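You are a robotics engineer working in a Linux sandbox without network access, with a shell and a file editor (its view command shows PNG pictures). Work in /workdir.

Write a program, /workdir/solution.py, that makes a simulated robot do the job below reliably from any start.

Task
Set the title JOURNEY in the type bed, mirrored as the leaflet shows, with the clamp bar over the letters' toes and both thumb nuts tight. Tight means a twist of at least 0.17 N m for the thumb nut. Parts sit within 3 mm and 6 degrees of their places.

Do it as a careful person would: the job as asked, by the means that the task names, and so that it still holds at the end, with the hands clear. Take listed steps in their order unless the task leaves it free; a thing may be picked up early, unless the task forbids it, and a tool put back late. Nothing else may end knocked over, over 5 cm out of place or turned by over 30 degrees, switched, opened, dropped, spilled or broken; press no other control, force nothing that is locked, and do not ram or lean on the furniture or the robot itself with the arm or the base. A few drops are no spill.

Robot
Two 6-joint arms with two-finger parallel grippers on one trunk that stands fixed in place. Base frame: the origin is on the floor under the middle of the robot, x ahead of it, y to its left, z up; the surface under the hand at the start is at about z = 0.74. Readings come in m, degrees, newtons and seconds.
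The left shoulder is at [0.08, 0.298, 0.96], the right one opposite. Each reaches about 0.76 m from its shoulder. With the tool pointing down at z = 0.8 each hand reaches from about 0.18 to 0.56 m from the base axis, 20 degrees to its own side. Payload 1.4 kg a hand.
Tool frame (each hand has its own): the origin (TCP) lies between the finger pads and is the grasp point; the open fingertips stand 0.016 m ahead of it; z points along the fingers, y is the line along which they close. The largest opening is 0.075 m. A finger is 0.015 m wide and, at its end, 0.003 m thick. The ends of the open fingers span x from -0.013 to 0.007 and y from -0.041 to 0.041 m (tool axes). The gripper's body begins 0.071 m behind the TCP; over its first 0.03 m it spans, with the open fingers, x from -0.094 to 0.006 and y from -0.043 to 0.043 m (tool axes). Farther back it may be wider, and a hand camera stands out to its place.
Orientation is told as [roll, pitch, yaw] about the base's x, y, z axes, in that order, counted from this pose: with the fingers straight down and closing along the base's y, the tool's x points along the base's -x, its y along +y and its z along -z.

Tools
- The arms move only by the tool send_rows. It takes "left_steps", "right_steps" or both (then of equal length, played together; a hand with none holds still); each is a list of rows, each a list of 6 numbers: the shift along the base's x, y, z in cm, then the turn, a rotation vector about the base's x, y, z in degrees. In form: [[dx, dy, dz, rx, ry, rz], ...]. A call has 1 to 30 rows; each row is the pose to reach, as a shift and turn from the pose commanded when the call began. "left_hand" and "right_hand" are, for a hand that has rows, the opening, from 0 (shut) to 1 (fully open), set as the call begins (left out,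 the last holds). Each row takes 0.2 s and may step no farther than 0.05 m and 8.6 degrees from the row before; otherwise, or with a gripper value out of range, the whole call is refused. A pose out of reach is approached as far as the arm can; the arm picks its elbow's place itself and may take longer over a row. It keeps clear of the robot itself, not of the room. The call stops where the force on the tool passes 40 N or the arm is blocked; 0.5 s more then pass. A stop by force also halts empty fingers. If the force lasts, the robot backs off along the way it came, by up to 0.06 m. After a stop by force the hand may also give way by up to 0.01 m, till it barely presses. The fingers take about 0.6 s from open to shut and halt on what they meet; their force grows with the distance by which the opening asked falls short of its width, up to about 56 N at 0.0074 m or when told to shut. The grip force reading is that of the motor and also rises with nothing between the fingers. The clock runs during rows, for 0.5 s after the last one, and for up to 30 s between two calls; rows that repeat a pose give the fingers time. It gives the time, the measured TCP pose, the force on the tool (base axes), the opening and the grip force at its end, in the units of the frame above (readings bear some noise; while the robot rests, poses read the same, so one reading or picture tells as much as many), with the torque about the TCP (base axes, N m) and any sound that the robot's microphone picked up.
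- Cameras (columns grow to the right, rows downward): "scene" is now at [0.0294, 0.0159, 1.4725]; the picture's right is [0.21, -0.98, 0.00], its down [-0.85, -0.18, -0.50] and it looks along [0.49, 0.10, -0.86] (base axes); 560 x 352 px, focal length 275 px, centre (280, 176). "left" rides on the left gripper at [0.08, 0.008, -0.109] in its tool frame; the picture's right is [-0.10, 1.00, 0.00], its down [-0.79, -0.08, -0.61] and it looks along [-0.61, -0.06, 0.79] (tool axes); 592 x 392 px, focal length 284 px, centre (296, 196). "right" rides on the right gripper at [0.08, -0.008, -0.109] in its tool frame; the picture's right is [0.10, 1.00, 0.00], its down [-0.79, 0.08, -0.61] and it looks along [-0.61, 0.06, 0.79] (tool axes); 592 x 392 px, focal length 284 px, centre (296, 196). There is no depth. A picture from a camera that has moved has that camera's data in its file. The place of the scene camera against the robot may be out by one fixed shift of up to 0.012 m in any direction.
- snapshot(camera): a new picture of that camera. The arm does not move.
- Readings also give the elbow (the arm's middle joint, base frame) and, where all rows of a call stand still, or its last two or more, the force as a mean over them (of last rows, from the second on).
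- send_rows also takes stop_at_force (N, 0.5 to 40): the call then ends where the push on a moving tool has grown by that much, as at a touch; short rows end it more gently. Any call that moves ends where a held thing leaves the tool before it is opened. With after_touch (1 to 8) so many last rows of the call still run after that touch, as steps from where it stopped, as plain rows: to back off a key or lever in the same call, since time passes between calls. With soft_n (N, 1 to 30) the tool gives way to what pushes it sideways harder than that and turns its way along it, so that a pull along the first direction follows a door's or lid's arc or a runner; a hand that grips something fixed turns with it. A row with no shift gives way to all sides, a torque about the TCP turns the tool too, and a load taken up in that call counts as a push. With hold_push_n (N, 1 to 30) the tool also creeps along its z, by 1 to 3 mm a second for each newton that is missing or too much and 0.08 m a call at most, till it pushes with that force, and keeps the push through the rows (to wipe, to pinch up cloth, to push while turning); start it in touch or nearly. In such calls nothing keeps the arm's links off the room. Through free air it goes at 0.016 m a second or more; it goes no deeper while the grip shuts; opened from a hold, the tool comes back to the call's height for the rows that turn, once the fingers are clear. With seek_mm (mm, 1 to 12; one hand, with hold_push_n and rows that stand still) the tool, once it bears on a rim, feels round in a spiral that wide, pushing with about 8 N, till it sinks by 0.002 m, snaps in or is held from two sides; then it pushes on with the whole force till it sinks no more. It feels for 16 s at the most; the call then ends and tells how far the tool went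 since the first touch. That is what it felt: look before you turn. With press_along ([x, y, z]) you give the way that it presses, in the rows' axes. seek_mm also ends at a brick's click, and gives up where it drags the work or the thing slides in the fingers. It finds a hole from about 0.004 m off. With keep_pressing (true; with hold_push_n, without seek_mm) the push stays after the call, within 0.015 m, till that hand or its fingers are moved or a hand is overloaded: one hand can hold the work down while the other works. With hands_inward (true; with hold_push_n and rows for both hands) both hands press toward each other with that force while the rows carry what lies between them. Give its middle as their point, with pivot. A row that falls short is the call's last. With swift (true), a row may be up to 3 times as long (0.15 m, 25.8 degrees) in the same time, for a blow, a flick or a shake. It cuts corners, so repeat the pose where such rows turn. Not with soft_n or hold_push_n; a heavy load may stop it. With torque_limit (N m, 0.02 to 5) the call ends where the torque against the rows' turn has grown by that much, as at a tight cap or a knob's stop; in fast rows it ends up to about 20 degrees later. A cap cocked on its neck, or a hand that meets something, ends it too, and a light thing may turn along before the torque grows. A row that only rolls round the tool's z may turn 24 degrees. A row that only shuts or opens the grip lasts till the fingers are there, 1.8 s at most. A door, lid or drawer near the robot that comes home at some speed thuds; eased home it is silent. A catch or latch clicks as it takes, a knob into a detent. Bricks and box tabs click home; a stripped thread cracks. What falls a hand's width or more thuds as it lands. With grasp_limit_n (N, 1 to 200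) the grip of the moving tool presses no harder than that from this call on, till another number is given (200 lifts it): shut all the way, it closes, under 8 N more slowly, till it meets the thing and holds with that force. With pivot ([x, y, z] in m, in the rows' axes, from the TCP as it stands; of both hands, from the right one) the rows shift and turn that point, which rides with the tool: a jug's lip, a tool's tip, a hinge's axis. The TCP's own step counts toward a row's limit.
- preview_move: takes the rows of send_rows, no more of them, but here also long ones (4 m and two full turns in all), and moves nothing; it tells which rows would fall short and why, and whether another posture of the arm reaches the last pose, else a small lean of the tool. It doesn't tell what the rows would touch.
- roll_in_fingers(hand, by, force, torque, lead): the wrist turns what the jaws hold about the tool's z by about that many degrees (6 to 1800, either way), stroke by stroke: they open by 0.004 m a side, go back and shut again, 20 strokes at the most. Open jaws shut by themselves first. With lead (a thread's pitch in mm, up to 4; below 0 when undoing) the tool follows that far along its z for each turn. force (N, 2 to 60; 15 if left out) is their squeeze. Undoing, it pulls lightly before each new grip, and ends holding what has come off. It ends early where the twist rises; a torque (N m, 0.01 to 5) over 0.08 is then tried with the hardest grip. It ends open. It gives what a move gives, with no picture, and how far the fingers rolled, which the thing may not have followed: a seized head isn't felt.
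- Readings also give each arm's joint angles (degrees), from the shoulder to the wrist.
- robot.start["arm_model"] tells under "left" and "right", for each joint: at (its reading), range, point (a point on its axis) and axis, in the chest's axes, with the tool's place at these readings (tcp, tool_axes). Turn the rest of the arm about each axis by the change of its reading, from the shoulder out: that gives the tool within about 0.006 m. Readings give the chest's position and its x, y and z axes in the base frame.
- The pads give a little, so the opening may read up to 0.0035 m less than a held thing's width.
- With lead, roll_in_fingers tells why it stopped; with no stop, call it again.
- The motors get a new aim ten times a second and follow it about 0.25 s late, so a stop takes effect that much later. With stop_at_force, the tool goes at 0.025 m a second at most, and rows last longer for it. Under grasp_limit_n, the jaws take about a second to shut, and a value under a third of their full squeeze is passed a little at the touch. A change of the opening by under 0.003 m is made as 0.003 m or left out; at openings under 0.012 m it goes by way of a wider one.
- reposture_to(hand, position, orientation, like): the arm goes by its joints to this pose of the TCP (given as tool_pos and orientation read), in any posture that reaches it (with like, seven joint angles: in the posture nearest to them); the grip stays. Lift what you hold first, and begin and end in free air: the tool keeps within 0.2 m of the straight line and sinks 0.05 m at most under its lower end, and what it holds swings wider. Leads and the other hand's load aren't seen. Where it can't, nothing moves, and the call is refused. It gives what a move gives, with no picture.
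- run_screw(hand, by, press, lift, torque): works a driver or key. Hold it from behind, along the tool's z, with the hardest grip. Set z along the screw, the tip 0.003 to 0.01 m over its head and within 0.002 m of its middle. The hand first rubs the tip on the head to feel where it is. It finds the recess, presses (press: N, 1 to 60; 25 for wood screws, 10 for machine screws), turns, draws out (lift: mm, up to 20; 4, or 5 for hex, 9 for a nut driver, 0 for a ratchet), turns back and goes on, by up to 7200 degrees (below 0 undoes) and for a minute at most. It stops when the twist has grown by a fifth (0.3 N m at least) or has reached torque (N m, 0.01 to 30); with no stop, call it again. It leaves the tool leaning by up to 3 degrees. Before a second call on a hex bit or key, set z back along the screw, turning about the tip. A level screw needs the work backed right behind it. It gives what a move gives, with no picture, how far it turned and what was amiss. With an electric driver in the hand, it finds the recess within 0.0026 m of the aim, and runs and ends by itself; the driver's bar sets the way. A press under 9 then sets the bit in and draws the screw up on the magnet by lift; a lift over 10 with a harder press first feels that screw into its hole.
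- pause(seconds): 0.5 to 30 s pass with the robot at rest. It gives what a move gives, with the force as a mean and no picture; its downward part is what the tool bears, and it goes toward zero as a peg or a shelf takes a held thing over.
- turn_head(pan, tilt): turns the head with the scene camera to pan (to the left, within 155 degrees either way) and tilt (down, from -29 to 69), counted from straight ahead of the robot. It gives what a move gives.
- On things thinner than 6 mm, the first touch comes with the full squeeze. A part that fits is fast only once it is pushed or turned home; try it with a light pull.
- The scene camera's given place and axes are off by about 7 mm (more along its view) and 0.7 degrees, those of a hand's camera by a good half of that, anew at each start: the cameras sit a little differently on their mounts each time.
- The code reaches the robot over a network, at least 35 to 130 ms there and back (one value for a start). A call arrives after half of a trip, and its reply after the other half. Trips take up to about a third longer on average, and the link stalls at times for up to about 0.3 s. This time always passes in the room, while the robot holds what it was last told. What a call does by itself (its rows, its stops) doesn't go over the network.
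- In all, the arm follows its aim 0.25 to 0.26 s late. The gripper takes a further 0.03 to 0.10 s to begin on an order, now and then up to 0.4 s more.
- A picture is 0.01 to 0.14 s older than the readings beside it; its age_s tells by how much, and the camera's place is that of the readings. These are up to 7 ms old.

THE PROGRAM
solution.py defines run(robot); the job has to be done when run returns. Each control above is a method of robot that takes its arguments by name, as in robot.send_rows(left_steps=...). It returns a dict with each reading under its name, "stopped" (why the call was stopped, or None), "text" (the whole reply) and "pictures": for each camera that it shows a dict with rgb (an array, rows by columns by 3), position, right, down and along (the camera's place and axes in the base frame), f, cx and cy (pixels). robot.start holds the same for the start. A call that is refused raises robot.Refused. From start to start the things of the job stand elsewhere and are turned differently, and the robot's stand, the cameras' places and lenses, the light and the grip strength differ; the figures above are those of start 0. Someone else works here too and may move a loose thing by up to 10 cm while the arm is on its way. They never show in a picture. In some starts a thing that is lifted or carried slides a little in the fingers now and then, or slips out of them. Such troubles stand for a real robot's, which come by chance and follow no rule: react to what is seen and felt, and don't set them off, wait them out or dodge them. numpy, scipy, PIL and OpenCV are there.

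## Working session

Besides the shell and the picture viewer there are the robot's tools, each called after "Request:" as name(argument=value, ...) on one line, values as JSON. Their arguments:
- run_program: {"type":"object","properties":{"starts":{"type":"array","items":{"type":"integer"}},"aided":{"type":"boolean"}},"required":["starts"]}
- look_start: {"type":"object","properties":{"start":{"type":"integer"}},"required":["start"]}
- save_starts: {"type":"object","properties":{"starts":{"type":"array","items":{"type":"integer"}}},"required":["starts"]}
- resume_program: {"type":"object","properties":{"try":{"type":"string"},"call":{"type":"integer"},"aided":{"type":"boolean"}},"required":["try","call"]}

Start 0 reads:
time_s: 0.0
left_tool_pos: [0.3413, 0.272, 1.0063]
left_orientation: [0.3, -0.1, 0.1]
left_contact_force: [0.1, 0.5, 0.0]
left_torque: [0.01, -0.02, -0.01]
left_finger_gap: 0.075
left_gripper_force: 0.0
left_joint angles: [5.0, 12.1, 0.0, 85.2, 82.6, 90.3, 5.1]
left_elbow: [0.1351, 0.2929, 1.218]
right_tool_pos: [0.27, -0.0357, 0.9598]
right_orientation: [0.4, 0.1, 0.0]
right_contact_force: [0.1, 1.4, -0.7]
right_torque: [0.01, -0.06, 0.0]
right_finger_gap: 0.075
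right_gripper_force: 0.1
right_joint angles: [46.0, 20.8, 0.0, 84.5, 74.5, 89.6, 45.9]
right_elbow: [0.139, -0.2182, 1.2071]
chest position: [-0.0002, 0.0002, 0.96]
chest axes: [[1.0, -0.0004, 0.0], [0.0004, 1.0, 0.0], [0.0, 0.0, 1.0]]
head pan, tilt: [11.9, 59.8]
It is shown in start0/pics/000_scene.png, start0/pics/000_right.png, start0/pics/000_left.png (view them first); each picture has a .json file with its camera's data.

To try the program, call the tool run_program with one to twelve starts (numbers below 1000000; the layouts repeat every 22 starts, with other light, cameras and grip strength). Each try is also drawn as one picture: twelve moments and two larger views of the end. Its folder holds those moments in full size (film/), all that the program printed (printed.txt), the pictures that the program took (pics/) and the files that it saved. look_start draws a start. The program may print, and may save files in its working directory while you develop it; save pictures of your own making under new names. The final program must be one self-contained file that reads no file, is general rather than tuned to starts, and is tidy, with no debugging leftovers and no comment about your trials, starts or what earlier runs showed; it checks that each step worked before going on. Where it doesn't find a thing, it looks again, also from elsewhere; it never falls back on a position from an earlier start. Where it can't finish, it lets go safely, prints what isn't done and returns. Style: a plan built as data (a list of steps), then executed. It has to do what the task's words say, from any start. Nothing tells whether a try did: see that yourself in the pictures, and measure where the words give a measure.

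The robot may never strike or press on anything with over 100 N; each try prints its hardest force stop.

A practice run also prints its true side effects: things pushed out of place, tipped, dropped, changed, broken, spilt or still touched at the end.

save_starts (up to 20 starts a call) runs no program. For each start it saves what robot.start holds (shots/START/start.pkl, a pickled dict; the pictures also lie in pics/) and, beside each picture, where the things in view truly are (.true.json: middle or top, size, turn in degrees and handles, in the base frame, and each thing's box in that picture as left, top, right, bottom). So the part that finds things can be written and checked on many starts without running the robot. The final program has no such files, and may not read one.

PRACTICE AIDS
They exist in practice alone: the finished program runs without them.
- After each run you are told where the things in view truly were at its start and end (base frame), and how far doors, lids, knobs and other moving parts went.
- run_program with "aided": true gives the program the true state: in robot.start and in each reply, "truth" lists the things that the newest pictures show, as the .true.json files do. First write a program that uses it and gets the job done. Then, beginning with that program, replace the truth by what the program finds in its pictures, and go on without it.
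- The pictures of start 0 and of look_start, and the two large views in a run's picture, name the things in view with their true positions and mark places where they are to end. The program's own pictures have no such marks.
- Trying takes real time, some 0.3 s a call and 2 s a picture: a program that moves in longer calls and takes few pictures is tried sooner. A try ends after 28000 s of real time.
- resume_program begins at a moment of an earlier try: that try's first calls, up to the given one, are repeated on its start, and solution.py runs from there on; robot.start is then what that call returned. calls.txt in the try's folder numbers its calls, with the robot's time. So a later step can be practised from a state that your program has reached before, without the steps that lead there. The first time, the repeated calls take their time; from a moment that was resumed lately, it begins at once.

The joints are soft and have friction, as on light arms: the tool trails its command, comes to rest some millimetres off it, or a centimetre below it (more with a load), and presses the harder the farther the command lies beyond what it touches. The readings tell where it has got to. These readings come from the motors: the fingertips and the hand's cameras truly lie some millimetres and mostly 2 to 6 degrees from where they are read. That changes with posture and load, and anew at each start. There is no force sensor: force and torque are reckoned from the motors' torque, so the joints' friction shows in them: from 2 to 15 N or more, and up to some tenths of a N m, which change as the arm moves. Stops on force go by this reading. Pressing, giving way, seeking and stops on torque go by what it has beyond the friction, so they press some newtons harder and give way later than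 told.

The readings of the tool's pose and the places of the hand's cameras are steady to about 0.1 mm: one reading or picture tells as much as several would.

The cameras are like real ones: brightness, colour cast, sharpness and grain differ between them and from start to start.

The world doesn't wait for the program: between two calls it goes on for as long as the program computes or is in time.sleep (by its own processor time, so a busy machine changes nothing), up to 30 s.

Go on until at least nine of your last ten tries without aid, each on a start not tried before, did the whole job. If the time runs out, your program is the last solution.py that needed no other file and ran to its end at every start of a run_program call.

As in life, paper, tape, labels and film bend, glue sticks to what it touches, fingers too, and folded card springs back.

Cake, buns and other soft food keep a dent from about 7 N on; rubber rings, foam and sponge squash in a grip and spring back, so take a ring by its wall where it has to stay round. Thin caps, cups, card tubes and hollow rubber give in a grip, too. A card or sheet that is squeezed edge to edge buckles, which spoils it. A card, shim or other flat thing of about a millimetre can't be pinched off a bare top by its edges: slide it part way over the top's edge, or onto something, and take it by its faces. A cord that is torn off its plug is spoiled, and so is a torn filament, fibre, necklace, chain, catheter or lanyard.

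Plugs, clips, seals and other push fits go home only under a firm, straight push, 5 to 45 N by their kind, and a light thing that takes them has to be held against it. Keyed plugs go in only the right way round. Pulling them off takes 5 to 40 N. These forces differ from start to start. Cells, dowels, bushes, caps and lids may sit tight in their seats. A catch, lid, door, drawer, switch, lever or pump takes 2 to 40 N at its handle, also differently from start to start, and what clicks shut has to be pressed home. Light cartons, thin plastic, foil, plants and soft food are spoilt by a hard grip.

```bash
cd /workdir; ls -laR . | head -50; cat start0/pics/*.json; nproc; free -g; python3 -V
```

```text
.:
total 16
drwxr-xr-x  4 agent agent 4096 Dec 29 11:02 .
drwxr-xr-x 22 root  root  4096 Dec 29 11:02 ..
drwxr-xr-x  2 agent agent 4096 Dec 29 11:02 pics
drwxr-xr-x  3 agent agent 4096 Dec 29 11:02 start0

./pics:
total 8
drwxr-xr-x 2 agent agent 4096 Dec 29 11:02 .
drwxr-xr-x 4 agent agent 4096 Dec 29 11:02 ..

./start0:
total 12
drwxr-xr-x 3 agent agent 4096 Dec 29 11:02 .
drwxr-xr-x 4 agent agent 4096 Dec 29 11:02 ..
drwxr-xr-x 2 agent agent 4096 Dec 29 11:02 pics

./start0/pics:
total 936
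drwxr-xr-x 2 agent agent   4096 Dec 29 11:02 .
drwxr-xr-x 3 agent agent   4096 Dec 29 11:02 ..
-rw-r--r-- 1 agent agent    195 Jan  1  1970 000_left.json
-rw-r--r-- 1 agent agent 309864 Jan  1  1970 000_left.png
-rw-r--r-- 1 agent agent    197 Jan  1  1970 000_right.json
-rw-r--r-- 1 agent agent 311794 Jan  1  1970 000_right.png
-rw-r--r-- 1 agent agent    197 Jan  1  1970 000_scene.json
-rw-r--r-- 1 agent agent 309972 Jan  1  1970 000_scene.png
{"position": [0.2605, 0.2799, 1.1151], "right": [0.0959, 0.9954, 0.0051], "down": [0.7861, -0.0789, 0.613], "along": [0.6106, -0.0548, -0.79], "f": 284.5, "cx": 296.0, "cy": 196.0, "age_s": 0.04}{"position": [0.1902, -0.044, 1.0694], "right": [-0.0984, 0.9952, 0.0077], "down": [0.7884, 0.0732, 0.6108], "along": [0.6073, 0.0661, -0.7917], "f": 284.5, "cx": 296.0, "cy": 196.0, "age_s": 0.04}{"position": [0.0294, 0.0159, 1.4725], "right": [0.2062, -0.9785, 0.0], "down": [-0.8454, -0.1782, -0.5036], "along": [0.4928, 0.1038, -0.864], "f": 275.2, "cx": 280.0, "cy": 176.0, "age_s": 0.038}2
               total        used        free      shared  buff/cache   available
Mem:               3           0           3           0           0           3
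Swap:              0           0           0
Python 3.13.15
```

View /workdir/start0/pics/000_scene.png

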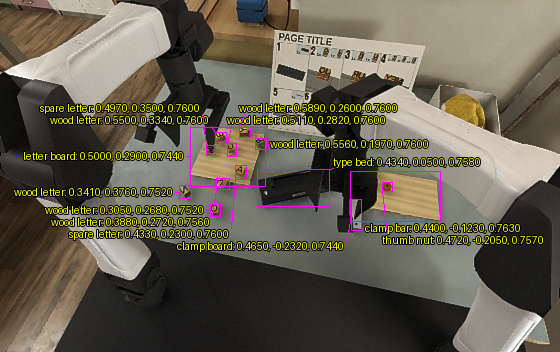

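View /workdir/start0/pics/000_right.png

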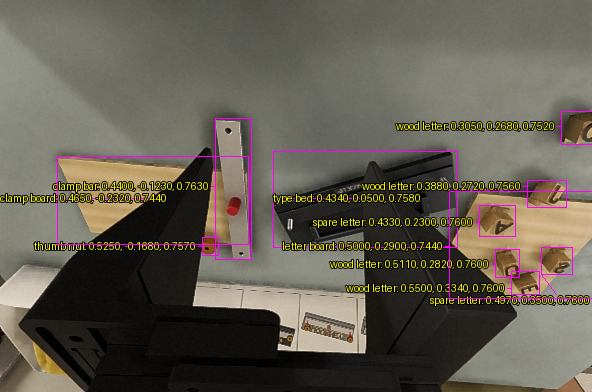

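View /workdir/start0/pics/000_left.png

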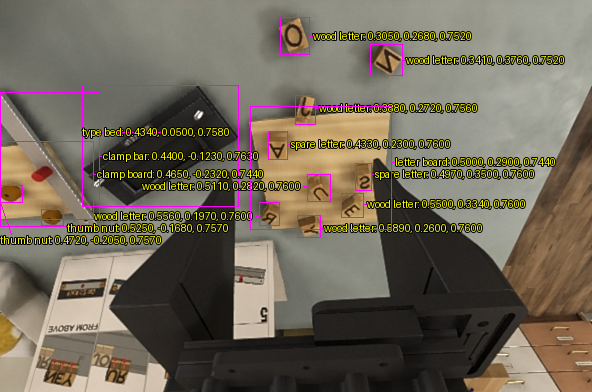

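Request:
save_starts(starts=[0,1,2,3,4,5,6,7,8,9,10,11,12,13,14,15,16,17,18,19])

```text
shots/0: start.pkl, pics/000_scene.true.json, pics/000_right.true.json, pics/000_left.true.json
shots/1: start.pkl, pics/000_scene.true.json, pics/000_right.true.json, pics/000_left.true.json
shots/2: start.pkl, pics/000_scene.true.json, pics/000_right.true.json, pics/000_left.true.json
shots/3: start.pkl, pics/000_scene.true.json, pics/000_right.true.json, pics/000_left.true.json
shots/4: start.pkl, pics/000_scene.true.json, pics/000_right.true.json, pics/000_left.true.json
shots/5: start.pkl, pics/000_scene.true.json, pics/000_right.true.json, pics/000_left.true.json
shots/6: start.pkl, pics/000_scene.true.json, pics/000_right.true.json, pics/000_left.true.json
shots/7: start.pkl, pics/000_scene.true.json, pics/000_right.true.json, pics/000_left.true.json
shots/8: start.pkl, pics/000_scene.true.json, pics/000_right.true.json, pics/000_left.true.json
shots/9: start.pkl, pics/000_scene.true.json, pics/000_right.true.json, pics/000_left.true.json
shots/10: start.pkl, pics/000_scene.true.json, pics/000_right.true.json, pics/000_left.true.json
shots/11: start.pkl, pics/000_scene.true.json, pics/000_right.true.json, pics/000_left.true.json
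shots/12: start.pkl, pics/000_scene.true.json, pics/000_right.true.json, pics/000_left.true.json
shots/13: start.pkl, pics/000_scene.true.json, pics/000_right.true.json, pics/000_left.true.json
shots/14: start.pkl, pics/000_scene.true.json, pics/000_right.true.json, pics/000_left.true.json
shots/15: start.pkl, pics/000_scene.true.json, pics/000_right.true.json, pics/000_left.true.json
shots/16: start.pkl, pics/000_scene.true.json, pics/000_right.true.json, pics/000_left.true.json
shots/17: start.pkl, pics/000_scene.true.json, pics/000_right.true.json, pics/000_left.true.json
shots/18: start.pkl, pics/000_scene.true.json, pics/000_right.true.json, pics/000_left.true.json
shots/19: start.pkl, pics/000_scene.true.json, pics/000_right.true.json, pics/000_left.true.json
```

Request:
look_start(start=1)

```text
time_s: 0.0
left_tool_pos: [0.2942, 0.4125, 0.9653]
left_orientation: [1.0, -0.2, 0.3]
left_contact_force: [0.0, -0.2, 0.9]
left_torque: [-0.01, -0.04, -0.02]
left_finger_gap: 0.0749
left_gripper_force: 0.2
left_joint angles: [-21.6, 5.7, 0.0, 102.0, 71.8, 90.8, -21.3]
left_elbow: [0.103, 0.317, 1.2228]
right_tool_pos: [0.2838, -0.1761, 0.9968]
right_orientation: [0.1, 0.2, -0.2]
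right_contact_force: [0.0, -0.1, -0.6]
right_torque: [-0.02, 0.04, -0.01]
right_finger_gap: 0.0749
right_gripper_force: 0.1
right_joint angles: [24.8, 5.2, 0.0, 95.4, 79.5, 89.9, 24.9]
right_elbow: [0.1002, -0.2821, 1.2231]
chest position: [-0.0001, -0.0001, 0.96]
chest axes: [[1.0, -0.0004, 0.0], [0.0004, 1.0, 0.0], [0.0, 0.0, 1.0]]
head pan, tilt: [-22.1, 64.5]
pictures: runs/002_start1/pics/000_scene.png, runs/002_start1/pics/000_right.png, runs/002_start1/pics/000_left.png
```

```bash
cd /workdir; ls -R shots/0 runs; for f in shots/0/pics/*.true.json; do echo $f; cat $f; echo; done; python3 -c "
import pickle
d=pickle.load(open('shots/0/start.pkl','rb'))
for k,v in d.items():
    if k=='pictures':
        for c,p in v.items(): print(c,{a:(b if a!='rgb' else b.shape) for a,b in p.items()})
    else: print(k,repr(v))
"; pip list 2>/dev/null
```

```text
runs:
002_start1

runs/002_start1:
pics

runs/002_start1/pics:
000_left.json
000_left.png
000_right.json
000_right.png
000_scene.json
000_scene.png

shots/0:
pics
start.pkl

shots/0/pics:
000_left.json
000_left.png
000_left.true.json
000_right.json
000_right.png
000_right.true.json
000_scene.json
000_scene.png
000_scene.true.json
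shots/0/pics/000_left.true.json
{"time_s": 0.0, "things": [{"name": "type bed", "centre": [0.434, 0.05, 0.758], "size": [0.234, 0.084, 0.036], "yaw": -65.0, "tilt": 0, "foot_top_z": [0.74, 0.776], "box": [82, 85, 238, 206]}, {"name": "wood letter", "centre": [0.388, 0.272, 0.756], "size": [0.016, 0.032, 0.023], "yaw": 68.0, "tilt": 22, "foot_top_z": [0.74, 0.773], "box": [295, 95, 315, 124]}, {"name": "wood letter", "centre": [0.305, 0.268, 0.752], "size": [0.022, 0.032, 0.023], "yaw": 107.0, "tilt": 0, "foot_top_z": [0.74, 0.763], "box": [280, 17, 309, 54]}, {"name": "wood letter", "centre": [0.511, 0.282, 0.76], "size": [0.02, 0.032, 0.023], "yaw": -59.0, "tilt": 0, "foot_top_z": [0.748, 0.771], "box": [307, 174, 330, 201]}, {"name": "wood letter", "centre": [0.556, 0.197, 0.76], "size": [0.02, 0.032, 0.023], "yaw": 49.0, "tilt": 0, "foot_top_z": [0.748, 0.771], "box": [259, 202, 279, 225]}, {"name": "wood letter", "centre": [0.341, 0.376, 0.752], "size": [0.022, 0.032, 0.023], "yaw": 146.0, "tilt": 0, "foot_top_z": [0.74, 0.763], "box": [370, 44, 402, 75]}, {"name": "wood letter", "centre": [0.55, 0.334, 0.76], "size": [0.018, 0.032, 0.023], "yaw": -140.0, "tilt": 0, "foot_top_z": [0.748, 0.771], "box": [341, 193, 363, 217]}, {"name": "wood letter", "centre": [0.589, 0.26, 0.76], "size": [0.024, 0.032, 0.023], "yaw": 14.0, "tilt": 0, "foot_top_z": [0.748, 0.771], "box": [297, 215, 320, 237]}, {"name": "clamp bar", "centre": [0.44, -0.123, 0.763], "size": [0.226, 0.027, 0.03], "yaw": 2.0, "tilt": 0, "foot_top_z": [0.748, 0.778], "box": [0, 92, 99, 226]}, {"name": "thumb nut", "centre": [0.525, -0.168, 0.757], "size": [0.025, 0.025, 0.018], "yaw": 100.0, "tilt": 0, "foot_top_z": [0.748, 0.766], "box": [41, 209, 63, 225]}, {"name": "thumb nut", "centre": [0.472, -0.205,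 0.757], "size": [0.025, 0.025, 0.018], "yaw": 157.0, "tilt": 0, "foot_top_z": [0.748, 0.766], "box": [0, 185, 22, 202]}, {"name": "spare letter", "centre": [0.433, 0.23, 0.76], "size": [0.024, 0.032, 0.023], "yaw": -96.0, "tilt": 0, "foot_top_z": [0.748, 0.771], "box": [268, 131, 287, 159]}, {"name": "spare letter", "centre": [0.497, 0.35, 0.76], "size": [0.018, 0.032, 0.023], "yaw": -87.0, "tilt": 0, "foot_top_z": [0.748, 0.771], "box": [355, 163, 371, 190]}, {"name": "letter board", "centre": [0.5, 0.29, 0.744], "size": [0.19, 0.2, 0.008], "yaw": -90.0, "tilt": 0, "foot_top_z": [0.74, 0.748], "box": [250, 106, 391, 229]}, {"name": "clamp board", "centre": [0.465, -0.232, 0.744], "size": [0.245, 0.13, 0.008], "yaw": -90.0, "tilt": 0, "foot_top_z": [0.74, 0.748], "box": [0, 141, 93, 219]}]}
shots/0/pics/000_right.true.json
{"time_s": 0.0, "things": [{"name": "type bed", "centre": [0.434, 0.05, 0.758], "size": [0.234, 0.084, 0.036], "yaw": -65.0, "tilt": 0, "foot_top_z": [0.74, 0.776], "box": [273, 151, 457, 247]}, {"name": "wood letter", "centre": [0.388, 0.272, 0.756], "size": [0.016, 0.032, 0.023], "yaw": 68.0, "tilt": 22, "foot_top_z": [0.74, 0.773], "box": [527, 180, 566, 207]}, {"name": "wood letter", "centre": [0.305, 0.268, 0.752], "size": [0.022, 0.032, 0.023], "yaw": 107.0, "tilt": 0, "foot_top_z": [0.74, 0.763], "box": [561, 111, 592, 144]}, {"name": "wood letter", "centre": [0.511, 0.282, 0.76], "size": [0.02, 0.032, 0.023], "yaw": -59.0, "tilt": 0, "foot_top_z": [0.748, 0.771], "box": [495, 249, 519, 277]}, {"name": "wood letter", "centre": [0.556, 0.197, 0.76], "size": [0.02, 0.032, 0.023], "yaw": 49.0, "tilt": 0, "foot_top_z": [0.748, 0.771]}, {"name": "wood letter", "centre": [0.341, 0.376, 0.752], "size": [0.022, 0.032, 0.023], "yaw": 146.0, "tilt": 0, "foot_top_z":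 [0.74, 0.763]}, {"name": "wood letter", "centre": [0.55, 0.334, 0.76], "size": [0.018, 0.032, 0.023], "yaw": -140.0, "tilt": 0, "foot_top_z": [0.748, 0.771], "box": [511, 271, 539, 294]}, {"name": "wood letter", "centre": [0.589, 0.26, 0.76], "size": [0.024, 0.032, 0.023], "yaw": 14.0, "tilt": 0, "foot_top_z": [0.748, 0.771]}, {"name": "clamp bar", "centre": [0.44, -0.123, 0.763], "size": [0.226, 0.027, 0.03], "yaw": 2.0, "tilt": 0, "foot_top_z": [0.748, 0.778], "box": [215, 118, 251, 259]}, {"name": "thumb nut", "centre": [0.525, -0.168, 0.757], "size": [0.025, 0.025, 0.018], "yaw": 100.0, "tilt": 0, "foot_top_z": [0.748, 0.766], "box": [202, 237, 218, 255]}, {"name": "thumb nut", "centre": [0.472, -0.205, 0.757], "size": [0.025, 0.025, 0.018], "yaw": 157.0, "tilt": 0, "foot_top_z": [0.748, 0.766]}, {"name": "spare letter", "centre": [0.433, 0.23, 0.76], "size": [0.024, 0.032, 0.023], "yaw": -96.0, "tilt": 0, "foot_top_z": [0.748, 0.771], "box": [479, 205, 515, 236]}, {"name": "spare letter", "centre": [0.497, 0.35, 0.76], "size": [0.018, 0.032, 0.023], "yaw": -87.0, "tilt": 0, "foot_top_z": [0.748, 0.771], "box": [541, 247, 572, 274]}, {"name": "letter board", "centre": [0.5, 0.29, 0.744], "size": [0.19, 0.2, 0.008], "yaw": -90.0, "tilt": 0, "foot_top_z": [0.74, 0.748], "box": [449, 191, 592, 298]}, {"name": "clamp board", "centre": [0.465, -0.232, 0.744], "size": [0.245, 0.13, 0.008], "yaw": -90.0, "tilt": 0, "foot_top_z": [0.74, 0.748], "box": [57, 156, 248, 244]}]}
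shots/0/pics/000_scene.true.json
{"time_s": 0.0, "things": [{"name": "type bed", "centre": [0.434, 0.05, 0.758], "size": [0.234, 0.084, 0.036], "yaw": -65.0, "tilt": 0, "foot_top_z": [0.74, 0.776], "box": [257, 169, 329, 206]}, {"name": "wood letter", "centre": [0.388, 0.272, 0.756], "size": [0.016, 0.032, 0.023], "yaw": 68.0, "tilt": 22, "foot_top_z": [0.74, 0.773], "box": [216, 178, 229, 189]}, {"name": "wood letter", "centre": [0.305, 0.268, 0.752], "size": [0.022, 0.032, 0.023], "yaw": 107.0, "tilt": 0, "foot_top_z": [0.74, 0.763], "box": [210, 204, 220, 216]}, {"name": "wood letter", "centre": [0.511, 0.282, 0.76], "size": [0.02, 0.032, 0.023], "yaw": -59.0, "tilt": 0, "foot_top_z": [0.748, 0.771], "box": [227, 143, 236, 156]}, {"name": "wood letter", "centre": [0.556, 0.197, 0.76], "size": [0.02, 0.032, 0.023], "yaw": 49.0, "tilt": 0, "foot_top_z": [0.748, 0.771], "box": [255, 138, 266, 149]}, {"name": "wood letter", "centre": [0.341, 0.376, 0.752], "size": [0.022, 0.032, 0.023], "yaw": 146.0, "tilt": 0, "foot_top_z": [0.74, 0.763], "box": [179, 185, 191, 198]}, {"name": "wood letter", "centre": [0.55, 0.334, 0.76], "size": [0.018, 0.032, 0.023], "yaw": -140.0, "tilt": 0, "foot_top_z": [0.748, 0.771], "box": [215, 132, 226, 143]}, {"name": "wood letter", "centre": [0.589, 0.26, 0.76], "size": [0.024, 0.032, 0.023], "yaw": 14.0, "tilt": 0, "foot_top_z": [0.748, 0.771], "box": [239, 127, 250, 137]}, {"name": "clamp bar", "centre": [0.44, -0.123, 0.763], "size": [0.226, 0.027, 0.03], "yaw": 2.0, "tilt": 0, "foot_top_z": [0.748, 0.778], "box": [351, 199, 361, 230]}, {"name": "thumb nut", "centre": [0.525, -0.168, 0.757], "size": [0.025, 0.025, 0.018], "yaw": 100.0, "tilt": 0, "foot_top_z": [0.748, 0.766]}, {"name": "thumb nut", "centre": [0.472, -0.205, 0.757], "size":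 [0.025, 0.025, 0.018], "yaw": 157.0, "tilt": 0, "foot_top_z": [0.748, 0.766], "box": [382, 182, 392, 191]}, {"name": "spare letter", "centre": [0.433, 0.23, 0.76], "size": [0.024, 0.032, 0.023], "yaw": -96.0, "tilt": 0, "foot_top_z": [0.748, 0.771], "box": [235, 165, 246, 179]}, {"name": "spare letter", "centre": [0.497, 0.35, 0.76], "size": [0.018, 0.032, 0.023], "yaw": -87.0, "tilt": 0, "foot_top_z": [0.748, 0.771], "box": [206, 145, 215, 155]}, {"name": "letter board", "centre": [0.5, 0.29, 0.744], "size": [0.19, 0.2, 0.008], "yaw": -90.0, "tilt": 0, "foot_top_z": [0.74, 0.748], "box": [190, 127, 265, 186]}, {"name": "clamp board", "centre": [0.465, -0.232, 0.744], "size": [0.245, 0.13, 0.008], "yaw": -90.0, "tilt": 0, "foot_top_z": [0.74, 0.748], "box": [350, 171, 440, 221]}]}
stopped None
text 'time_s: 0.0\nleft_tool_pos: [0.3413, 0.272, 1.0063]\nleft_orientation: [0.3, -0.1, 0.1]\nleft_contact_force: [0.1, 0.5, 0.0]\nleft_torque: [0.01, -0.02, -0.01]\nleft_finger_gap: 0.075\nleft_gripper_force: 0.0\nleft_joint angles: [5.0, 12.1, 0.0, 85.2, 82.6, 90.3, 5.1]\nleft_elbow: [0.1351, 0.2929, 1.218]\nright_tool_pos: [0.27, -0.0357, 0.9598]\nright_orientation: [0.4, 0.1, 0.0]\nright_contact_force: [0.1, 1.4, -0.7]\nright_torque: [0.01, -0.06, 0.0]\nright_finger_gap: 0.075\nright_gripper_force: 0.1\nright_joint angles: [46.0, 20.8, 0.0, 84.5, 74.5, 89.6, 45.9]\nright_elbow: [0.139, -0.2182, 1.2071]\nchest position: [-0.0002, 0.0002, 0.96]\nchest axes: [[1.0, -0.0004, 0.0], [0.0004, 1.0, 0.0], [0.0, 0.0, 1.0]]\nhead pan, tilt: [11.9, 59.8]'
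time_s 0.0
left_tool_pos [0.3413, 0.272, 1.0063]
left_orientation [0.3, -0.1, 0.1]
left_contact_force [0.1, 0.5, 0.0]
left_torque [0.01, -0.02, -0.01]
left_finger_gap 0.075
left_gripper_force 0.0
left_joint angles [5.0, 12.1, 0.0, 85.2, 82.6, 90.3, 5.1]
left_elbow [0.1351, 0.2929, 1.218]
right_tool_pos [0.27, -0.0357, 0.9598]
right_orientation [0.4, 0.1, 0.0]
right_contact_force [0.1, 1.4, -0.7]
right_torque [0.01, -0.06, 0.0]
right_finger_gap 0.075
right_gripper_force 0.1
right_joint angles [46.0, 20.8, 0.0, 84.5, 74.5, 89.6, 45.9]
right_elbow [0.139, -0.2182, 1.2071]
chest position [-0.0002, 0.0002, 0.96]
chest axes [[1.0, -0.0004, 0.0], [0.0004, 1.0, 0.0], [0.0, 0.0, 1.0]]
head pan, tilt [11.9, 59.8]
scene {'position': array([0.0294, 0.0159, 1.4725]), 'right': array([ 0.2062, -0.9785,  0.    ]), 'down': array([-0.8454, -0.1782, -0.5036]), 'along': array([ 0.4928,  0.1038, -0.864 ]), 'f': 275.2, 'cx': 280.0, 'cy': 176.0, 'age_s': 0.038, 'rgb': (352, 560, 3)}
right {'position': array([ 0.1902, -0.044 ,  1.0694]), 'right': array([-0.0984,  0.9952,  0.0077]), 'down': array([0.7884, 0.0732, 0.6108]), 'along': array([ 0.6073,  0.0661, -0.7917]), 'f': 284.5, 'cx': 296.0, 'cy': 196.0, 'age_s': 0.04, 'rgb': (392, 592, 3)}
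left {'position': array([0.2605, 0.2799, 1.1151]), 'right': array([0.0959, 0.9954, 0.0051]), 'down': array([ 0.7861, -0.0789,  0.613 ]), 'along': array([ 0.6106, -0.0548, -0.79  ]), 'f': 284.5, 'cx': 296.0, 'cy': 196.0, 'age_s': 0.04, 'rgb': (392, 592, 3)}
arm_model {'left': {'at': [5.03, 12.12, 0.0, 85.17, 82.64, 90.26, 5.11], 'range': [[-148.0, 173.0], [-88.0, 118.0], [0.0, 0.0], [2.0, 175.0], [-88.0, 88.0], [2.0, 178.0], [-118.0, 118.0]], 'point': [[0.06, 0.3, -0.0409], [0.0799, 0.2982, 0.0], [0.0799, 0.2982, 0.0], [0.1351, 0.2934, 0.2581], [0.3848, 0.2714, 0.2865], [0.4242, 0.2679, 0.2126], [0.385, 0.2715, 0.1772]], 'axis': [[0.0, 0.0, -1.0], [0.0878, 0.9961, 0.0], [0.0, 0.0, 0.0], [0.0878, 0.9961, 0.0], [0.0878, 0.9961, 0.0], [0.9961, -0.0878, 0.0012], [-0.0016, -0.0044, 1.0]], 'slides': [False, False, False, False, False, False, False], 'tcp': [0.3412, 0.2721, 0.0462], 'tool_axes': [[-1.0, -0.0013, -0.0016], [-0.0013, 1.0, 0.0044], [0.0016, 0.0044, -1.0]]}, 'right': {'at': [46.0, 20.85, 0.0, 84.46, 74.5, 89.64, 45.94], 'range': [[-148.0, 173.0], [-88.0, 118.0], [0.0, 0.0], [2.0, 175.0], [-88.0, 88.0], [2.0, 178.0], [-118.0, 118.0]], 'point': [[0.06, -0.3, -0.0409], [0.0739, -0.2856, 0.0], [0.0739, -0.2856, 0.0], [0.1391, -0.218, 0.2467], [0.3143, -0.0366, 0.2399], [0.3419, -0.0081, 0.1661], [0.3144, -0.0362, 0.1306]], 'axis': [[0.0, 0.0, 1.0], [-0.7193, 0.6947, 0.0], [0.0, 0.0, 0.0], [-0.7193, 0.6947, 0.0], [-0.7193, 0.6947, 0.0], [-0.6947, -0.7193, -0.0034], [-0.0021, 0.0068, -1.0]], 'slides': [False, False, False, False, False, False, False], 'tcp': [0.2701, -0.0354, -0.0003], 'tool_axes': [[-1.0, -0.001, 0.0021], [-0.001, 1.0, 0.0068], [-0.0021, 0.0068, -1.0]]}}
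```

View /workdir/runs/002_start1/pics/000_scene.png

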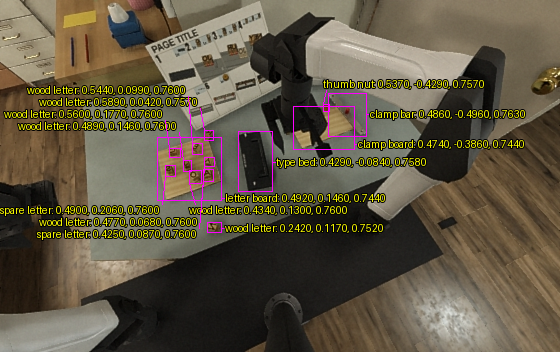

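```bash
cd /workdir; cat > summ.py <<'E'
import json,glob,pickle,sys
for s in map(int,sys.argv[1:]):
    th={}
    for f in glob.glob(f'shots/{s}/pics/*.true.json'):
        for t in json.load(open(f))['things']:
            th[(t['name'],tuple(t['centre']))]=t
    d=pickle.load(open(f'shots/{s}/start.pkl','rb'))
    print('== start',s,d['left_tool_pos'],d['right_tool_pos'],d['head pan, tilt'],d['chest position'], [round(p['f']) for p in d['pictures'].values()])
    for k,t in sorted(th.items()):
        print('  ',t['name'][:12],t['centre'],t['size'][0] if 'letter' in t['name'] else '', t['yaw'],t['tilt'] or '',end=';')
    print()
E
python3 summ.py 0 1 2 3 4 5 6 7 8 9 10 11 12 13 14 15 16 17 18 19
```

```text
== start 0 [0.3413, 0.272, 1.0063] [0.27, -0.0357, 0.9598] [11.9, 59.8] [-0.0002, 0.0002, 0.96] [275, 284, 284]
   clamp bar [0.44, -0.123, 0.763]  2.0 ;   clamp board [0.465, -0.232, 0.744]  -90.0 ;   letter board [0.5, 0.29, 0.744] 0.19 -90.0 ;   spare letter [0.433, 0.23, 0.76] 0.024 -96.0 ;   spare letter [0.497, 0.35, 0.76] 0.018 -87.0 ;   thumb nut [0.472, -0.205, 0.757]  157.0 ;   thumb nut [0.525, -0.168, 0.757]  100.0 ;   type bed [0.434, 0.05, 0.758]  -65.0 ;   wood letter [0.305, 0.268, 0.752] 0.022 107.0 ;   wood letter [0.341, 0.376, 0.752] 0.022 146.0 ;   wood letter [0.388, 0.272, 0.756] 0.016 68.0 22;   wood letter [0.511, 0.282, 0.76] 0.02 -59.0 ;   wood letter [0.55, 0.334, 0.76] 0.018 -140.0 ;   wood letter [0.556, 0.197, 0.76] 0.02 49.0 ;   wood letter [0.589, 0.26, 0.76] 0.024 14.0 ;
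== start 1 [0.2942, 0.4125, 0.9653] [0.2838, -0.1761, 0.9968] [-22.1, 64.5] [-0.0001, -0.0001, 0.96] [225, 284, 284]
   clamp bar [0.486, -0.496, 0.763]  -175.0 ;   clamp board [0.474, -0.386, 0.744]  -89.0 ;   letter board [0.492, 0.146, 0.744] 0.19 -91.0 ;   spare letter [0.425, 0.087, 0.76] 0.024 -97.0 ;   spare letter [0.49, 0.206, 0.76] 0.018 -88.0 ;   thumb nut [0.494, -0.244, 0.752]  -5.0 90;   thumb nut [0.537, -0.429, 0.757]  -115.0 ;   type bed [0.429, -0.084, 0.758]  170.0 ;   wood letter [0.242, 0.117, 0.752] 0.022 -36.0 ;   wood letter [0.434, 0.13, 0.76] 0.022 -75.0 ;   wood letter [0.477, 0.068, 0.76] 0.024 59.0 ;   wood letter [0.489, 0.146, 0.76] 0.016 -93.0 ;   wood letter [0.544, 0.099, 0.76] 0.018 -135.0 ;   wood letter [0.56, 0.177, 0.76] 0.02 -9.0 ;   wood letter [0.589, 0.042, 0.757] 0.02 -139.0 24;
== start 2 [0.2591, 0.4677, 0.9845] [0.3028, -0.1405, 0.9606] [-6.5, 51.9] [-0.0, 0.0, 0.96] [248, 284, 284]
   clamp bar [0.541, -0.368, 0.763]  10.0 4;   clamp board [0.463, -0.283, 0.744]  -86.0 ;   letter board [0.5, 0.24, 0.744] 0.19 -90.0 ;   spare letter [0.433, 0.18, 0.76] 0.024 -96.0 ;   spare letter [0.497, 0.3, 0.76] 0.018 -87.0 ;   thumb nut [0.381, -0.286, 0.752]  85.0 90;   thumb nut [0.513, -0.226, 0.757]  -94.0 ;   type bed [0.441, -0.011, 0.758]  86.0 ;   wood letter [0.341, 0.219, 0.752] 0.016 -50.0 ;   wood letter [0.402, 0.315, 0.76] 0.022 -100.0 ;   wood letter [0.471, 0.243, 0.76] 0.022 -46.0 ;   wood letter [0.494, 0.184, 0.76] 0.02 172.0 ;   wood letter [0.585, 0.181, 0.76] 0.02 111.0 ;   wood letter [0.59, 0.246, 0.76] 0.018 -145.0 ;   wood letter [0.597, 0.131, 0.755] 0.024 95.0 23;
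== start 3 [0.3012, 0.1429, 0.9896] [0.3029, -0.1388, 0.9605] [-11.3, 63.0] [0.0002, -0.0, 0.9601] [218, 284, 284]
   clamp bar [0.542, -0.253, 0.755]  123.0 ;   clamp board [0.474, -0.367, 0.744]  -74.0 ;   letter board [0.5, 0.14, 0.744] 0.19 -90.0 ;   spare letter [0.433, 0.08, 0.76] 0.024 -96.0 ;   spare letter [0.497, 0.2, 0.76] 0.018 -87.0 ;   thumb nut [0.379, -0.331, 0.752]  114.0 90;   thumb nut [0.43, -0.377, 0.757]  169.0 ;   type bed [0.395, -0.048, 0.758]  -177.0 ;   wood letter [0.274, 0.167, 0.752] 0.022 -133.0 ;   wood letter [0.34, 0.162, 0.752] 0.022 113.0 ;   wood letter [0.491, 0.064, 0.76] 0.024 152.0 ;   wood letter [0.497, 0.14, 0.76] 0.016 -92.0 ;   wood letter [0.509, 0.258, 0.75] 0.02 -76.0 90;   wood letter [0.584, 0.132, 0.76] 0.018 -109.0 ;   wood letter [0.608, 0.176, 0.757] 0.02 65.0 22;
== start 4 [0.2211, 0.5057, 0.9599] [0.2714, -0.0342, 0.9591] [-5.2, 53.3] [0.0002, 0.0003, 0.9599] [245, 284, 284]
   clamp bar [0.459, -0.148, 0.763]  144.0 ;   clamp board [0.469, -0.209, 0.744]  -96.0 ;   letter board [0.5, 0.34, 0.744] 0.19 -90.0 ;   spare letter [0.433, 0.28, 0.76] 0.024 -96.0 ;   spare letter [0.497, 0.4, 0.76] 0.018 -87.0 ;   thumb nut [0.405, -0.304, 0.757]  -4.0 ;   thumb nut [0.461, -0.301, 0.757]  -38.0 ;   type bed [0.452, 0.089, 0.758]  -79.0 ;   wood letter [0.284, 0.35, 0.752] 0.022 148.0 ;   wood letter [0.338, 0.339, 0.752] 0.022 -134.0 ;   wood letter [0.45, 0.422, 0.76] 0.016 -10.0 ;   wood letter [0.476, 0.315, 0.76] 0.02 -163.0 ;   wood letter [0.541, 0.427, 0.76] 0.02 157.0 ;   wood letter [0.584, 0.333, 0.76] 0.018 -64.0 ;   wood letter [0.595, 0.232, 0.756] 0.024 -105.0 20;
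== start 5 [0.2563, 0.4706, 0.9598] [0.3208, -0.0935, 0.9603] [2.0, 52.4] [0.0, -0.0, 0.9598] [232, 284, 284]
   clamp bar [0.496, -0.192, 0.763]  14.0 ;   clamp board [0.457, -0.285, 0.744]  -89.0 ;   letter board [0.5, 0.24, 0.744] 0.19 -90.0 ;   spare letter [0.433, 0.18, 0.76] 0.024 -96.0 ;   spare letter [0.497, 0.3, 0.76] 0.018 -87.0 ;   thumb nut [0.41, -0.299, 0.757]  -152.0 ;   thumb nut [0.446, -0.383, 0.757]  -93.0 ;   type bed [0.477, -0.013, 0.758]  103.0 ;   wood letter [0.387, 0.331, 0.756] 0.022 37.0 17;   wood letter [0.402, 0.27, 0.76] 0.022 -86.0 ;   wood letter [0.479, 0.227, 0.76] 0.016 -86.0 ;   wood letter [0.48, 0.159, 0.76] 0.024 -174.0 ;   wood letter [0.561, 0.18, 0.76] 0.02 -88.0 ;   wood letter [0.606, 0.358, 0.75] 0.02 -114.0 90;   wood letter [0.611, 0.193, 0.756] 0.018 119.0 19;
== start 6 [0.2936, 0.5605, 0.9608] [0.3171, -0.1055, 0.9603] [7.8, 56.3] [0.0001, -0.0, 0.9601] [230, 284, 284]
   clamp bar [0.508, -0.24, 0.763]  -92.0 ;   clamp board [0.475, -0.239, 0.744]  -92.0 ;   letter board [0.5, 0.29, 0.744] 0.19 -90.0 ;   spare letter [0.433, 0.23, 0.76] 0.024 -96.0 ;   spare letter [0.497, 0.35, 0.76] 0.018 -87.0 ;   thumb nut [0.432, -0.353, 0.757]  151.0 ;   thumb nut [0.433, -0.216, 0.757]  -45.0 ;   title leafle [0.703, -0.077, 0.873]  -93.0 ;   type bed [0.396, 0.027, 0.758]  -85.0 ;   wood letter [0.29, 0.292, 0.752] 0.016 -145.0 ;   wood letter [0.4, 0.411, 0.751] 0.022 -38.0 90;   wood letter [0.427, 0.347, 0.76] 0.022 168.0 ;   wood letter [0.44, 0.18, 0.756] 0.018 32.0 16;   wood letter [0.536, 0.409, 0.75] 0.02 -90.0 90;   wood letter [0.542, 0.245, 0.76] 0.024 171.0 ;   wood letter [0.617, 0.178, 0.75] 0.02 153.0 90;
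== start 7 [0.2672, 0.4523, 0.9931] [0.3052, -0.1321, 0.9603] [-3.9, 56.3] [-0.0002, -0.0, 0.9602] [281, 284, 284]
   clamp bar [0.558, -0.235, 0.763]  -74.0 ;   clamp board [0.521, -0.298, 0.744]  -77.0 ;   spare letter [0.483, 0.13, 0.76] 0.024 -96.0 ;   spare letter [0.547, 0.25, 0.76] 0.018 -87.0 ;   thumb nut [0.442, -0.305, 0.749]  -99.0 ;   thumb nut [0.461, -0.395, 0.749]  3.0 ;   type bed [0.54, 0.009, 0.758]  172.0 ;   wood letter [0.399, 0.169, 0.752] 0.022 136.0 ;   wood letter [0.461, 0.236, 0.76] 0.022 -166.0 ;   wood letter [0.54, 0.08, 0.75] 0.02 86.0 90;   wood letter [0.547, 0.19, 0.76] 0.016 -92.0 ;   wood letter [0.641, 0.193, 0.76] 0.024 122.0 ;   wood letter [0.641, 0.261, 0.76] 0.02 85.0 ;   wood letter [0.642, 0.129, 0.76] 0.018 -140.0 ;
== start 8 [0.2525, 0.4746, 0.9959] [0.3194, -0.0978, 0.9607] [5.3, 57.2] [-0.0001, -0.0001, 0.9599] [213, 284, 284]
   clamp bar [0.534, -0.262, 0.761]  -78.0 11;   clamp board [0.458, -0.293, 0.744]  -88.0 ;   letter board [0.5, 0.24, 0.744] 0.19 -90.0 ;   spare letter [0.433, 0.18, 0.76] 0.024 -96.0 ;   spare letter [0.497, 0.3, 0.76] 0.018 -87.0 ;   thumb nut [0.412, -0.413, 0.757]  76.0 ;   thumb nut [0.464, -0.364, 0.757]  -132.0 ;   title leafle [0.728, -0.127, 0.873]  -93.0 ;   type bed [0.475, -0.008, 0.758]  22.0 ;   wood letter [0.306, 0.254, 0.752] 0.016 127.0 ;   wood letter [0.394, 0.343, 0.756] 0.022 42.0 22;   wood letter [0.497, 0.245, 0.76] 0.022 -119.0 ;   wood letter [0.503, 0.18, 0.76] 0.024 94.0 ;   wood letter [0.549, 0.32, 0.76] 0.02 2.0 ;   wood letter [0.571, 0.221, 0.76] 0.018 163.0 ;   wood letter [0.596, 0.276, 0.76] 0.02 -7.0 ;
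== start 9 [0.2747, 0.4479, 0.9587] [0.3405, -0.1976, 0.9603] [-1.0, 61.4] [-0.0001, -0.0001, 0.9598] [215, 284, 284]
   clamp bar [0.552, -0.354, 0.763]  -96.0 ;   clamp board [0.519, -0.35, 0.744]  -96.0 ;   letter board [0.55, 0.19, 0.744] 0.19 -90.0 ;   spare letter [0.483, 0.13, 0.76] 0.024 -96.0 ;   spare letter [0.547, 0.25, 0.76] 0.018 -87.0 ;   thumb nut [0.443, -0.279, 0.752]  87.0 90;   thumb nut [0.472, -0.452, 0.757]  -179.0 ;   type bed [0.478, -0.069, 0.758]  142.0 ;   wood letter [0.374, 0.207, 0.752] 0.022 105.0 ;   wood letter [0.485, 0.231, 0.76] 0.016 -145.0 ;   wood letter [0.502, 0.314, 0.751] 0.022 72.0 90;   wood letter [0.543, 0.151, 0.76] 0.018 10.0 ;   wood letter [0.572, 0.308, 0.75] 0.02 105.0 90;   wood letter [0.609, 0.085, 0.757] 0.024 -178.0 24;   wood letter [0.663, 0.21, 0.756] 0.02 -112.0 23;
== start 10 [0.3264, 0.2245, 0.9604] [0.3243, -0.0788, 0.9599] [0.4, 58.5] [0.0, -0.0, 0.9602] [250, 284, 284]
   clamp bar [0.558, -0.229, 0.763]  -86.0 ;   clamp board [0.526, -0.232, 0.744]  -86.0 ;   letter board [0.55, 0.29, 0.744] 0.19 -90.0 ;   spare letter [0.483, 0.23, 0.76] 0.024 -96.0 ;   spare letter [0.547, 0.35, 0.76] 0.018 -87.0 ;   thumb nut [0.482, -0.313, 0.757]  -133.0 ;   thumb nut [0.506, -0.128, 0.757]  -105.0 ;   type bed [0.484, 0.065, 0.758]  167.0 ;   wood letter [0.333, 0.314, 0.752] 0.022 85.0 ;   wood letter [0.427, 0.394, 0.752] 0.016 -100.0 ;   wood letter [0.441, 0.279, 0.757] 0.022 -97.0 22;   wood letter [0.596, 0.335, 0.76] 0.024 -147.0 ;   wood letter [0.638, 0.194, 0.76] 0.02 47.0 ;   wood letter [0.643, 0.27, 0.76] 0.018 83.0 ;   wood letter [0.661, 0.339, 0.756] 0.02 39.0 19;
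== start 11 [0.2682, 0.4542, 1.022] [0.252, -0.1027, 1.017] [-1.7, 57.1] [0.0001, -0.0, 0.9601] [268, 284, 284]
   clamp bar [0.57, -0.218, 0.763]  14.0 ;   clamp board [0.506, -0.305, 0.744]  -91.0 ;   spare letter [0.483, 0.13, 0.76] 0.024 -96.0 ;   spare letter [0.547, 0.25, 0.76] 0.018 -87.0 ;   thumb nut [0.426, -0.313, 0.752]  85.0 90;   thumb nut [0.508, -0.463, 0.749]  89.0 ;   type bed [0.463, -0.051, 0.758]  144.0 ;   wood letter [0.36, 0.19, 0.752] 0.016 76.0 ;   wood letter [0.46, 0.24, 0.76] 0.022 -50.0 ;   wood letter [0.542, 0.194, 0.76] 0.022 72.0 ;   wood letter [0.551, 0.068, 0.75] 0.02 -41.0 90;   wood letter [0.618, 0.104, 0.76] 0.024 108.0 ;   wood letter [0.646, 0.155, 0.76] 0.018 -72.0 ;   wood letter [0.66, 0.256, 0.756] 0.02 -150.0 22;
== start 12 [0.2577, 0.4692, 0.9597] [0.314, -0.1097, 0.9625] [10.0, 65.2] [-0.0001, -0.0001, 0.9602] [222, 284, 284]
   clamp bar [0.411, -0.325, 0.763]  49.0 ;   clamp board [0.465, -0.282, 0.744]  -90.0 ;   letter board [0.5, 0.24, 0.744] 0.19 -90.0 ;   spare letter [0.433, 0.18, 0.76] 0.024 -96.0 ;   spare letter [0.497, 0.3, 0.76] 0.018 -87.0 ;   thumb nut [0.39, -0.179, 0.751]  112.0 49;   type bed [0.461, 0.032, 0.758]  168.0 ;   wood letter [0.237, 0.321, 0.752] 0.022 -139.0 ;   wood letter [0.374, 0.249, 0.748] 0.016 -173.0 90;   wood letter [0.423, 0.327, 0.76] 0.022 119.0 ;   wood letter [0.509, 0.236, 0.76] 0.02 83.0 ;   wood letter [0.561, 0.18, 0.76] 0.02 -88.0 ;   wood letter [0.567, 0.147, 0.76] 0.018 95.0 ;   wood letter [0.615, 0.142, 0.755] 0.024 3.0 22;
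== start 13 [0.259, 0.4665, 0.9872] [0.3078, -0.1274, 0.9604] [-13.1, 62.6] [0.0002, 0.0001, 0.9598] [278, 284, 284]
   clamp bar [0.471, -0.258, 0.763]  176.0 ;   clamp board [0.475, -0.329, 0.744]  -59.0 ;   letter board [0.5, 0.19, 0.744] 0.19 -90.0 ;   spare letter [0.433, 0.13, 0.76] 0.024 -96.0 ;   spare letter [0.497, 0.25, 0.76] 0.018 -87.0 ;   thumb nut [0.4, -0.368, 0.752]  116.0 90;   thumb nut [0.471, -0.345, 0.757]  -17.0 ;   type bed [0.418, -0.042, 0.758]  38.0 ;   wood letter [0.251, 0.194, 0.752] 0.016 12.0 ;   wood letter [0.363, 0.183, 0.752] 0.022 13.0 ;   wood letter [0.451, 0.312, 0.751] 0.022 -79.0 90;   wood letter [0.506, 0.314, 0.75] 0.02 -66.0 90;   wood letter [0.513, 0.112, 0.76] 0.024 -162.0 ;   wood letter [0.585, 0.251, 0.76] 0.02 -128.0 ;   wood letter [0.598, 0.157, 0.76] 0.018 14.0 ;
== start 14 [0.2904, 0.4211, 0.9586] [0.2275, -0.5026, 1.0056] [-5.7, 63.4] [0.0, 0.0, 0.96] [271, 284, 284]
   clamp bar [0.501, -0.462, 0.763]  -101.0 ;   clamp board [0.467, -0.402, 0.744]  -91.0 ;   letter board [0.5, 0.14, 0.744] 0.19 -90.0 ;   spare letter [0.433, 0.08, 0.76] 0.024 -96.0 ;   spare letter [0.497, 0.2, 0.76] 0.018 -87.0 ;   thumb nut [0.408, -0.487, 0.757]  23.0 ;   thumb nut [0.447, -0.31, 0.757]  169.0 ;   type bed [0.421, -0.123, 0.758]  85.0 ;   wood letter [0.274, 0.134, 0.752] 0.022 148.0 ;   wood letter [0.312, 0.246, 0.752] 0.022 -121.0 ;   wood letter [0.362, 0.142, 0.752] 0.016 5.0 ;   wood letter [0.445, 0.032, 0.756] 0.024 -8.0 18;   wood letter [0.531, 0.022, 0.75] 0.02 -88.0 90;   wood letter [0.58, 0.205, 0.76] 0.02 -26.0 ;   wood letter [0.585, 0.094, 0.76] 0.018 -30.0 ;
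== start 15 [0.2658, 0.457, 0.9592] [0.3049, -0.1342, 0.9603] [-6.6, 59.9] [-0.0, -0.0001, 0.9601] [280, 284, 284]
   clamp bar [0.507, -0.361, 0.763]  -85.0 ;   clamp board [0.475, -0.364, 0.744]  -85.0 ;   letter board [0.5, 0.19, 0.744] 0.19 -90.0 ;   spare letter [0.433, 0.13, 0.76] 0.024 -96.0 ;   spare letter [0.497, 0.25, 0.76] 0.018 -87.0 ;   thumb nut [0.374, -0.402, 0.749]  114.0 180;   thumb nut [0.458, -0.364, 0.757]  0.0 ;   type bed [0.496, -0.023, 0.758]  -171.0 ;   wood letter [0.332, 0.215, 0.752] 0.022 -124.0 ;   wood letter [0.422, 0.274, 0.76] 0.022 -86.0 ;   wood letter [0.434, 0.193, 0.76] 0.016 125.0 ;   wood letter [0.551, 0.149, 0.76] 0.02 7.0 ;   wood letter [0.557, 0.281, 0.76] 0.018 -101.0 ;   wood letter [0.559, 0.083, 0.756] 0.024 15.0 18;   wood letter [0.622, 0.24, 0.75] 0.02 -167.0 90;
== start 16 [0.2738, 0.4491, 0.9593] [0.3417, -0.1969, 0.9602] [0.3, 58.6] [-0.0001, 0.0001, 0.9599] [224, 284, 284]
   clamp bar [0.458, -0.301, 0.763]  -1.0 ;   clamp board [0.501, -0.339, 0.744]  -79.0 ;   letter board [0.55, 0.19, 0.744] 0.19 -90.0 ;   spare letter [0.483, 0.13, 0.76] 0.024 -96.0 ;   spare letter [0.547, 0.25, 0.76] 0.018 -87.0 ;   thumb nut [0.449, -0.401, 0.757]  -67.0 ;   type bed [0.443, -0.06, 0.758]  -162.0 ;   wood letter [0.347, 0.231, 0.752] 0.022 -142.0 ;   wood letter [0.494, 0.302, 0.748] 0.016 117.0 90;   wood letter [0.519, 0.207, 0.76] 0.022 -61.0 ;   wood letter [0.539, 0.143, 0.76] 0.02 17.0 ;   wood letter [0.592, 0.133, 0.76] 0.02 178.0 ;   wood letter [0.636, 0.063, 0.752] 0.024 -102.0 90;   wood letter [0.661, 0.212, 0.756] 0.018 91.0 21;
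== start 17 [0.2573, 0.5877, 0.9597] [0.2687, -0.0481, 0.96] [10.2, 57.5] [-0.0001, -0.0, 0.96] [261, 284, 284]
   clamp bar [0.492, -0.087, 0.763]  176.0 ;   clamp board [0.51, -0.164, 0.744]  -97.0 ;   letter board [0.55, 0.34, 0.744] 0.19 -90.0 ;   spare letter [0.483, 0.28, 0.76] 0.024 -96.0 ;   spare letter [0.547, 0.4, 0.76] 0.018 -87.0 ;   thumb nut [0.435, -0.16, 0.751]  -160.0 50;   thumb nut [0.476, -0.229, 0.757]  62.0 ;   type bed [0.443, 0.127, 0.758]  176.0 ;   wood letter [0.349, 0.338, 0.752] 0.022 -167.0 ;   wood letter [0.399, 0.341, 0.752] 0.016 -174.0 ;   wood letter [0.428, 0.441, 0.751] 0.022 160.0 90;   wood letter [0.531, 0.305, 0.76] 0.024 -79.0 ;   wood letter [0.586, 0.22, 0.75] 0.02 57.0 90;   wood letter [0.588, 0.341, 0.76] 0.02 170.0 ;   wood letter [0.64, 0.461, 0.749] 0.018 -59.0 90;
== start 18 [0.2743, 0.4488, 0.9601] [0.341, -0.1946, 0.96] [-24.5, 59.3] [-0.0, -0.0001, 0.9599] [237, 284, 284]
   clamp bar [0.531, -0.35, 0.763]  -119.0 7;   clamp board [0.462, -0.38, 0.744]  -91.0 ;   letter board [0.5, 0.14, 0.744] 0.19 -90.0 ;   spare letter [0.433, 0.08, 0.76] 0.024 -96.0 ;   spare letter [0.497, 0.2, 0.76] 0.018 -87.0 ;   thumb nut [0.388, -0.274, 0.75]  -171.0 7;   thumb nut [0.459, -0.518, 0.752]  4.0 90;   title leafle [0.749, -0.057, 0.873]  -86.0 ;   type bed [0.409, -0.094, 0.758]  84.0 ;   wood letter [0.364, 0.23, 0.752] 0.022 -60.0 ;   wood letter [0.388, 0.095, 0.752] 0.02 0.0 ;   wood letter [0.46, 0.15, 0.76] 0.016 -17.0 ;   wood letter [0.467, 0.244, 0.757] 0.022 -161.0 20;   wood letter [0.523, 0.245, 0.756] 0.018 45.0 20;   wood letter [0.575, 0.051, 0.76] 0.024 -42.0 ;   wood letter [0.575, 0.233, 0.76] 0.02 146.0 ;
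== start 19 [0.2872, 0.4282, 1.0245] [0.2959, -0.1534, 1.0161] [-20.2, 65.4] [-0.0001, -0.0, 0.9599] [264, 284, 284]
   clamp bar [0.442, -0.41, 0.763]  -3.0 ;   clamp board [0.455, -0.388, 0.744]  -97.0 ;   letter board [0.5, 0.14, 0.744] 0.19 -90.0 ;   spare letter [0.433, 0.08, 0.76] 0.024 -96.0 ;   spare letter [0.497, 0.2, 0.76] 0.018 -87.0 ;   thumb nut [0.393, -0.52, 0.752]  171.0 90;   thumb nut [0.457, -0.29, 0.757]  -98.0 ;   type bed [0.438, -0.096, 0.758]  -154.0 ;   wood letter [0.326, 0.217, 0.752] 0.016 -11.0 ;   wood letter [0.329, 0.169, 0.752] 0.022 -83.0 ;   wood letter [0.412, 0.123, 0.76] 0.022 93.0 ;   wood letter [0.526, 0.253, 0.75] 0.02 -59.0 90;   wood letter [0.547, 0.172, 0.76] 0.024 -45.0 ;   wood letter [0.565, 0.049, 0.76] 0.02 -112.0 ;   wood letter [0.624, 0.162, 0.749] 0.018 -163.0 90;
```

Request:
save_starts(starts=[20,21,22,23])

```text
shots/20: start.pkl, pics/000_scene.true.json, pics/000_right.true.json, pics/000_left.true.json
shots/21: start.pkl, pics/000_scene.true.json, pics/000_right.true.json, pics/000_left.true.json
shots/22: start.pkl, pics/000_scene.true.json, pics/000_right.true.json, pics/000_left.true.json
shots/23: start.pkl, pics/000_scene.true.json, pics/000_right.true.json, pics/000_left.true.json
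```

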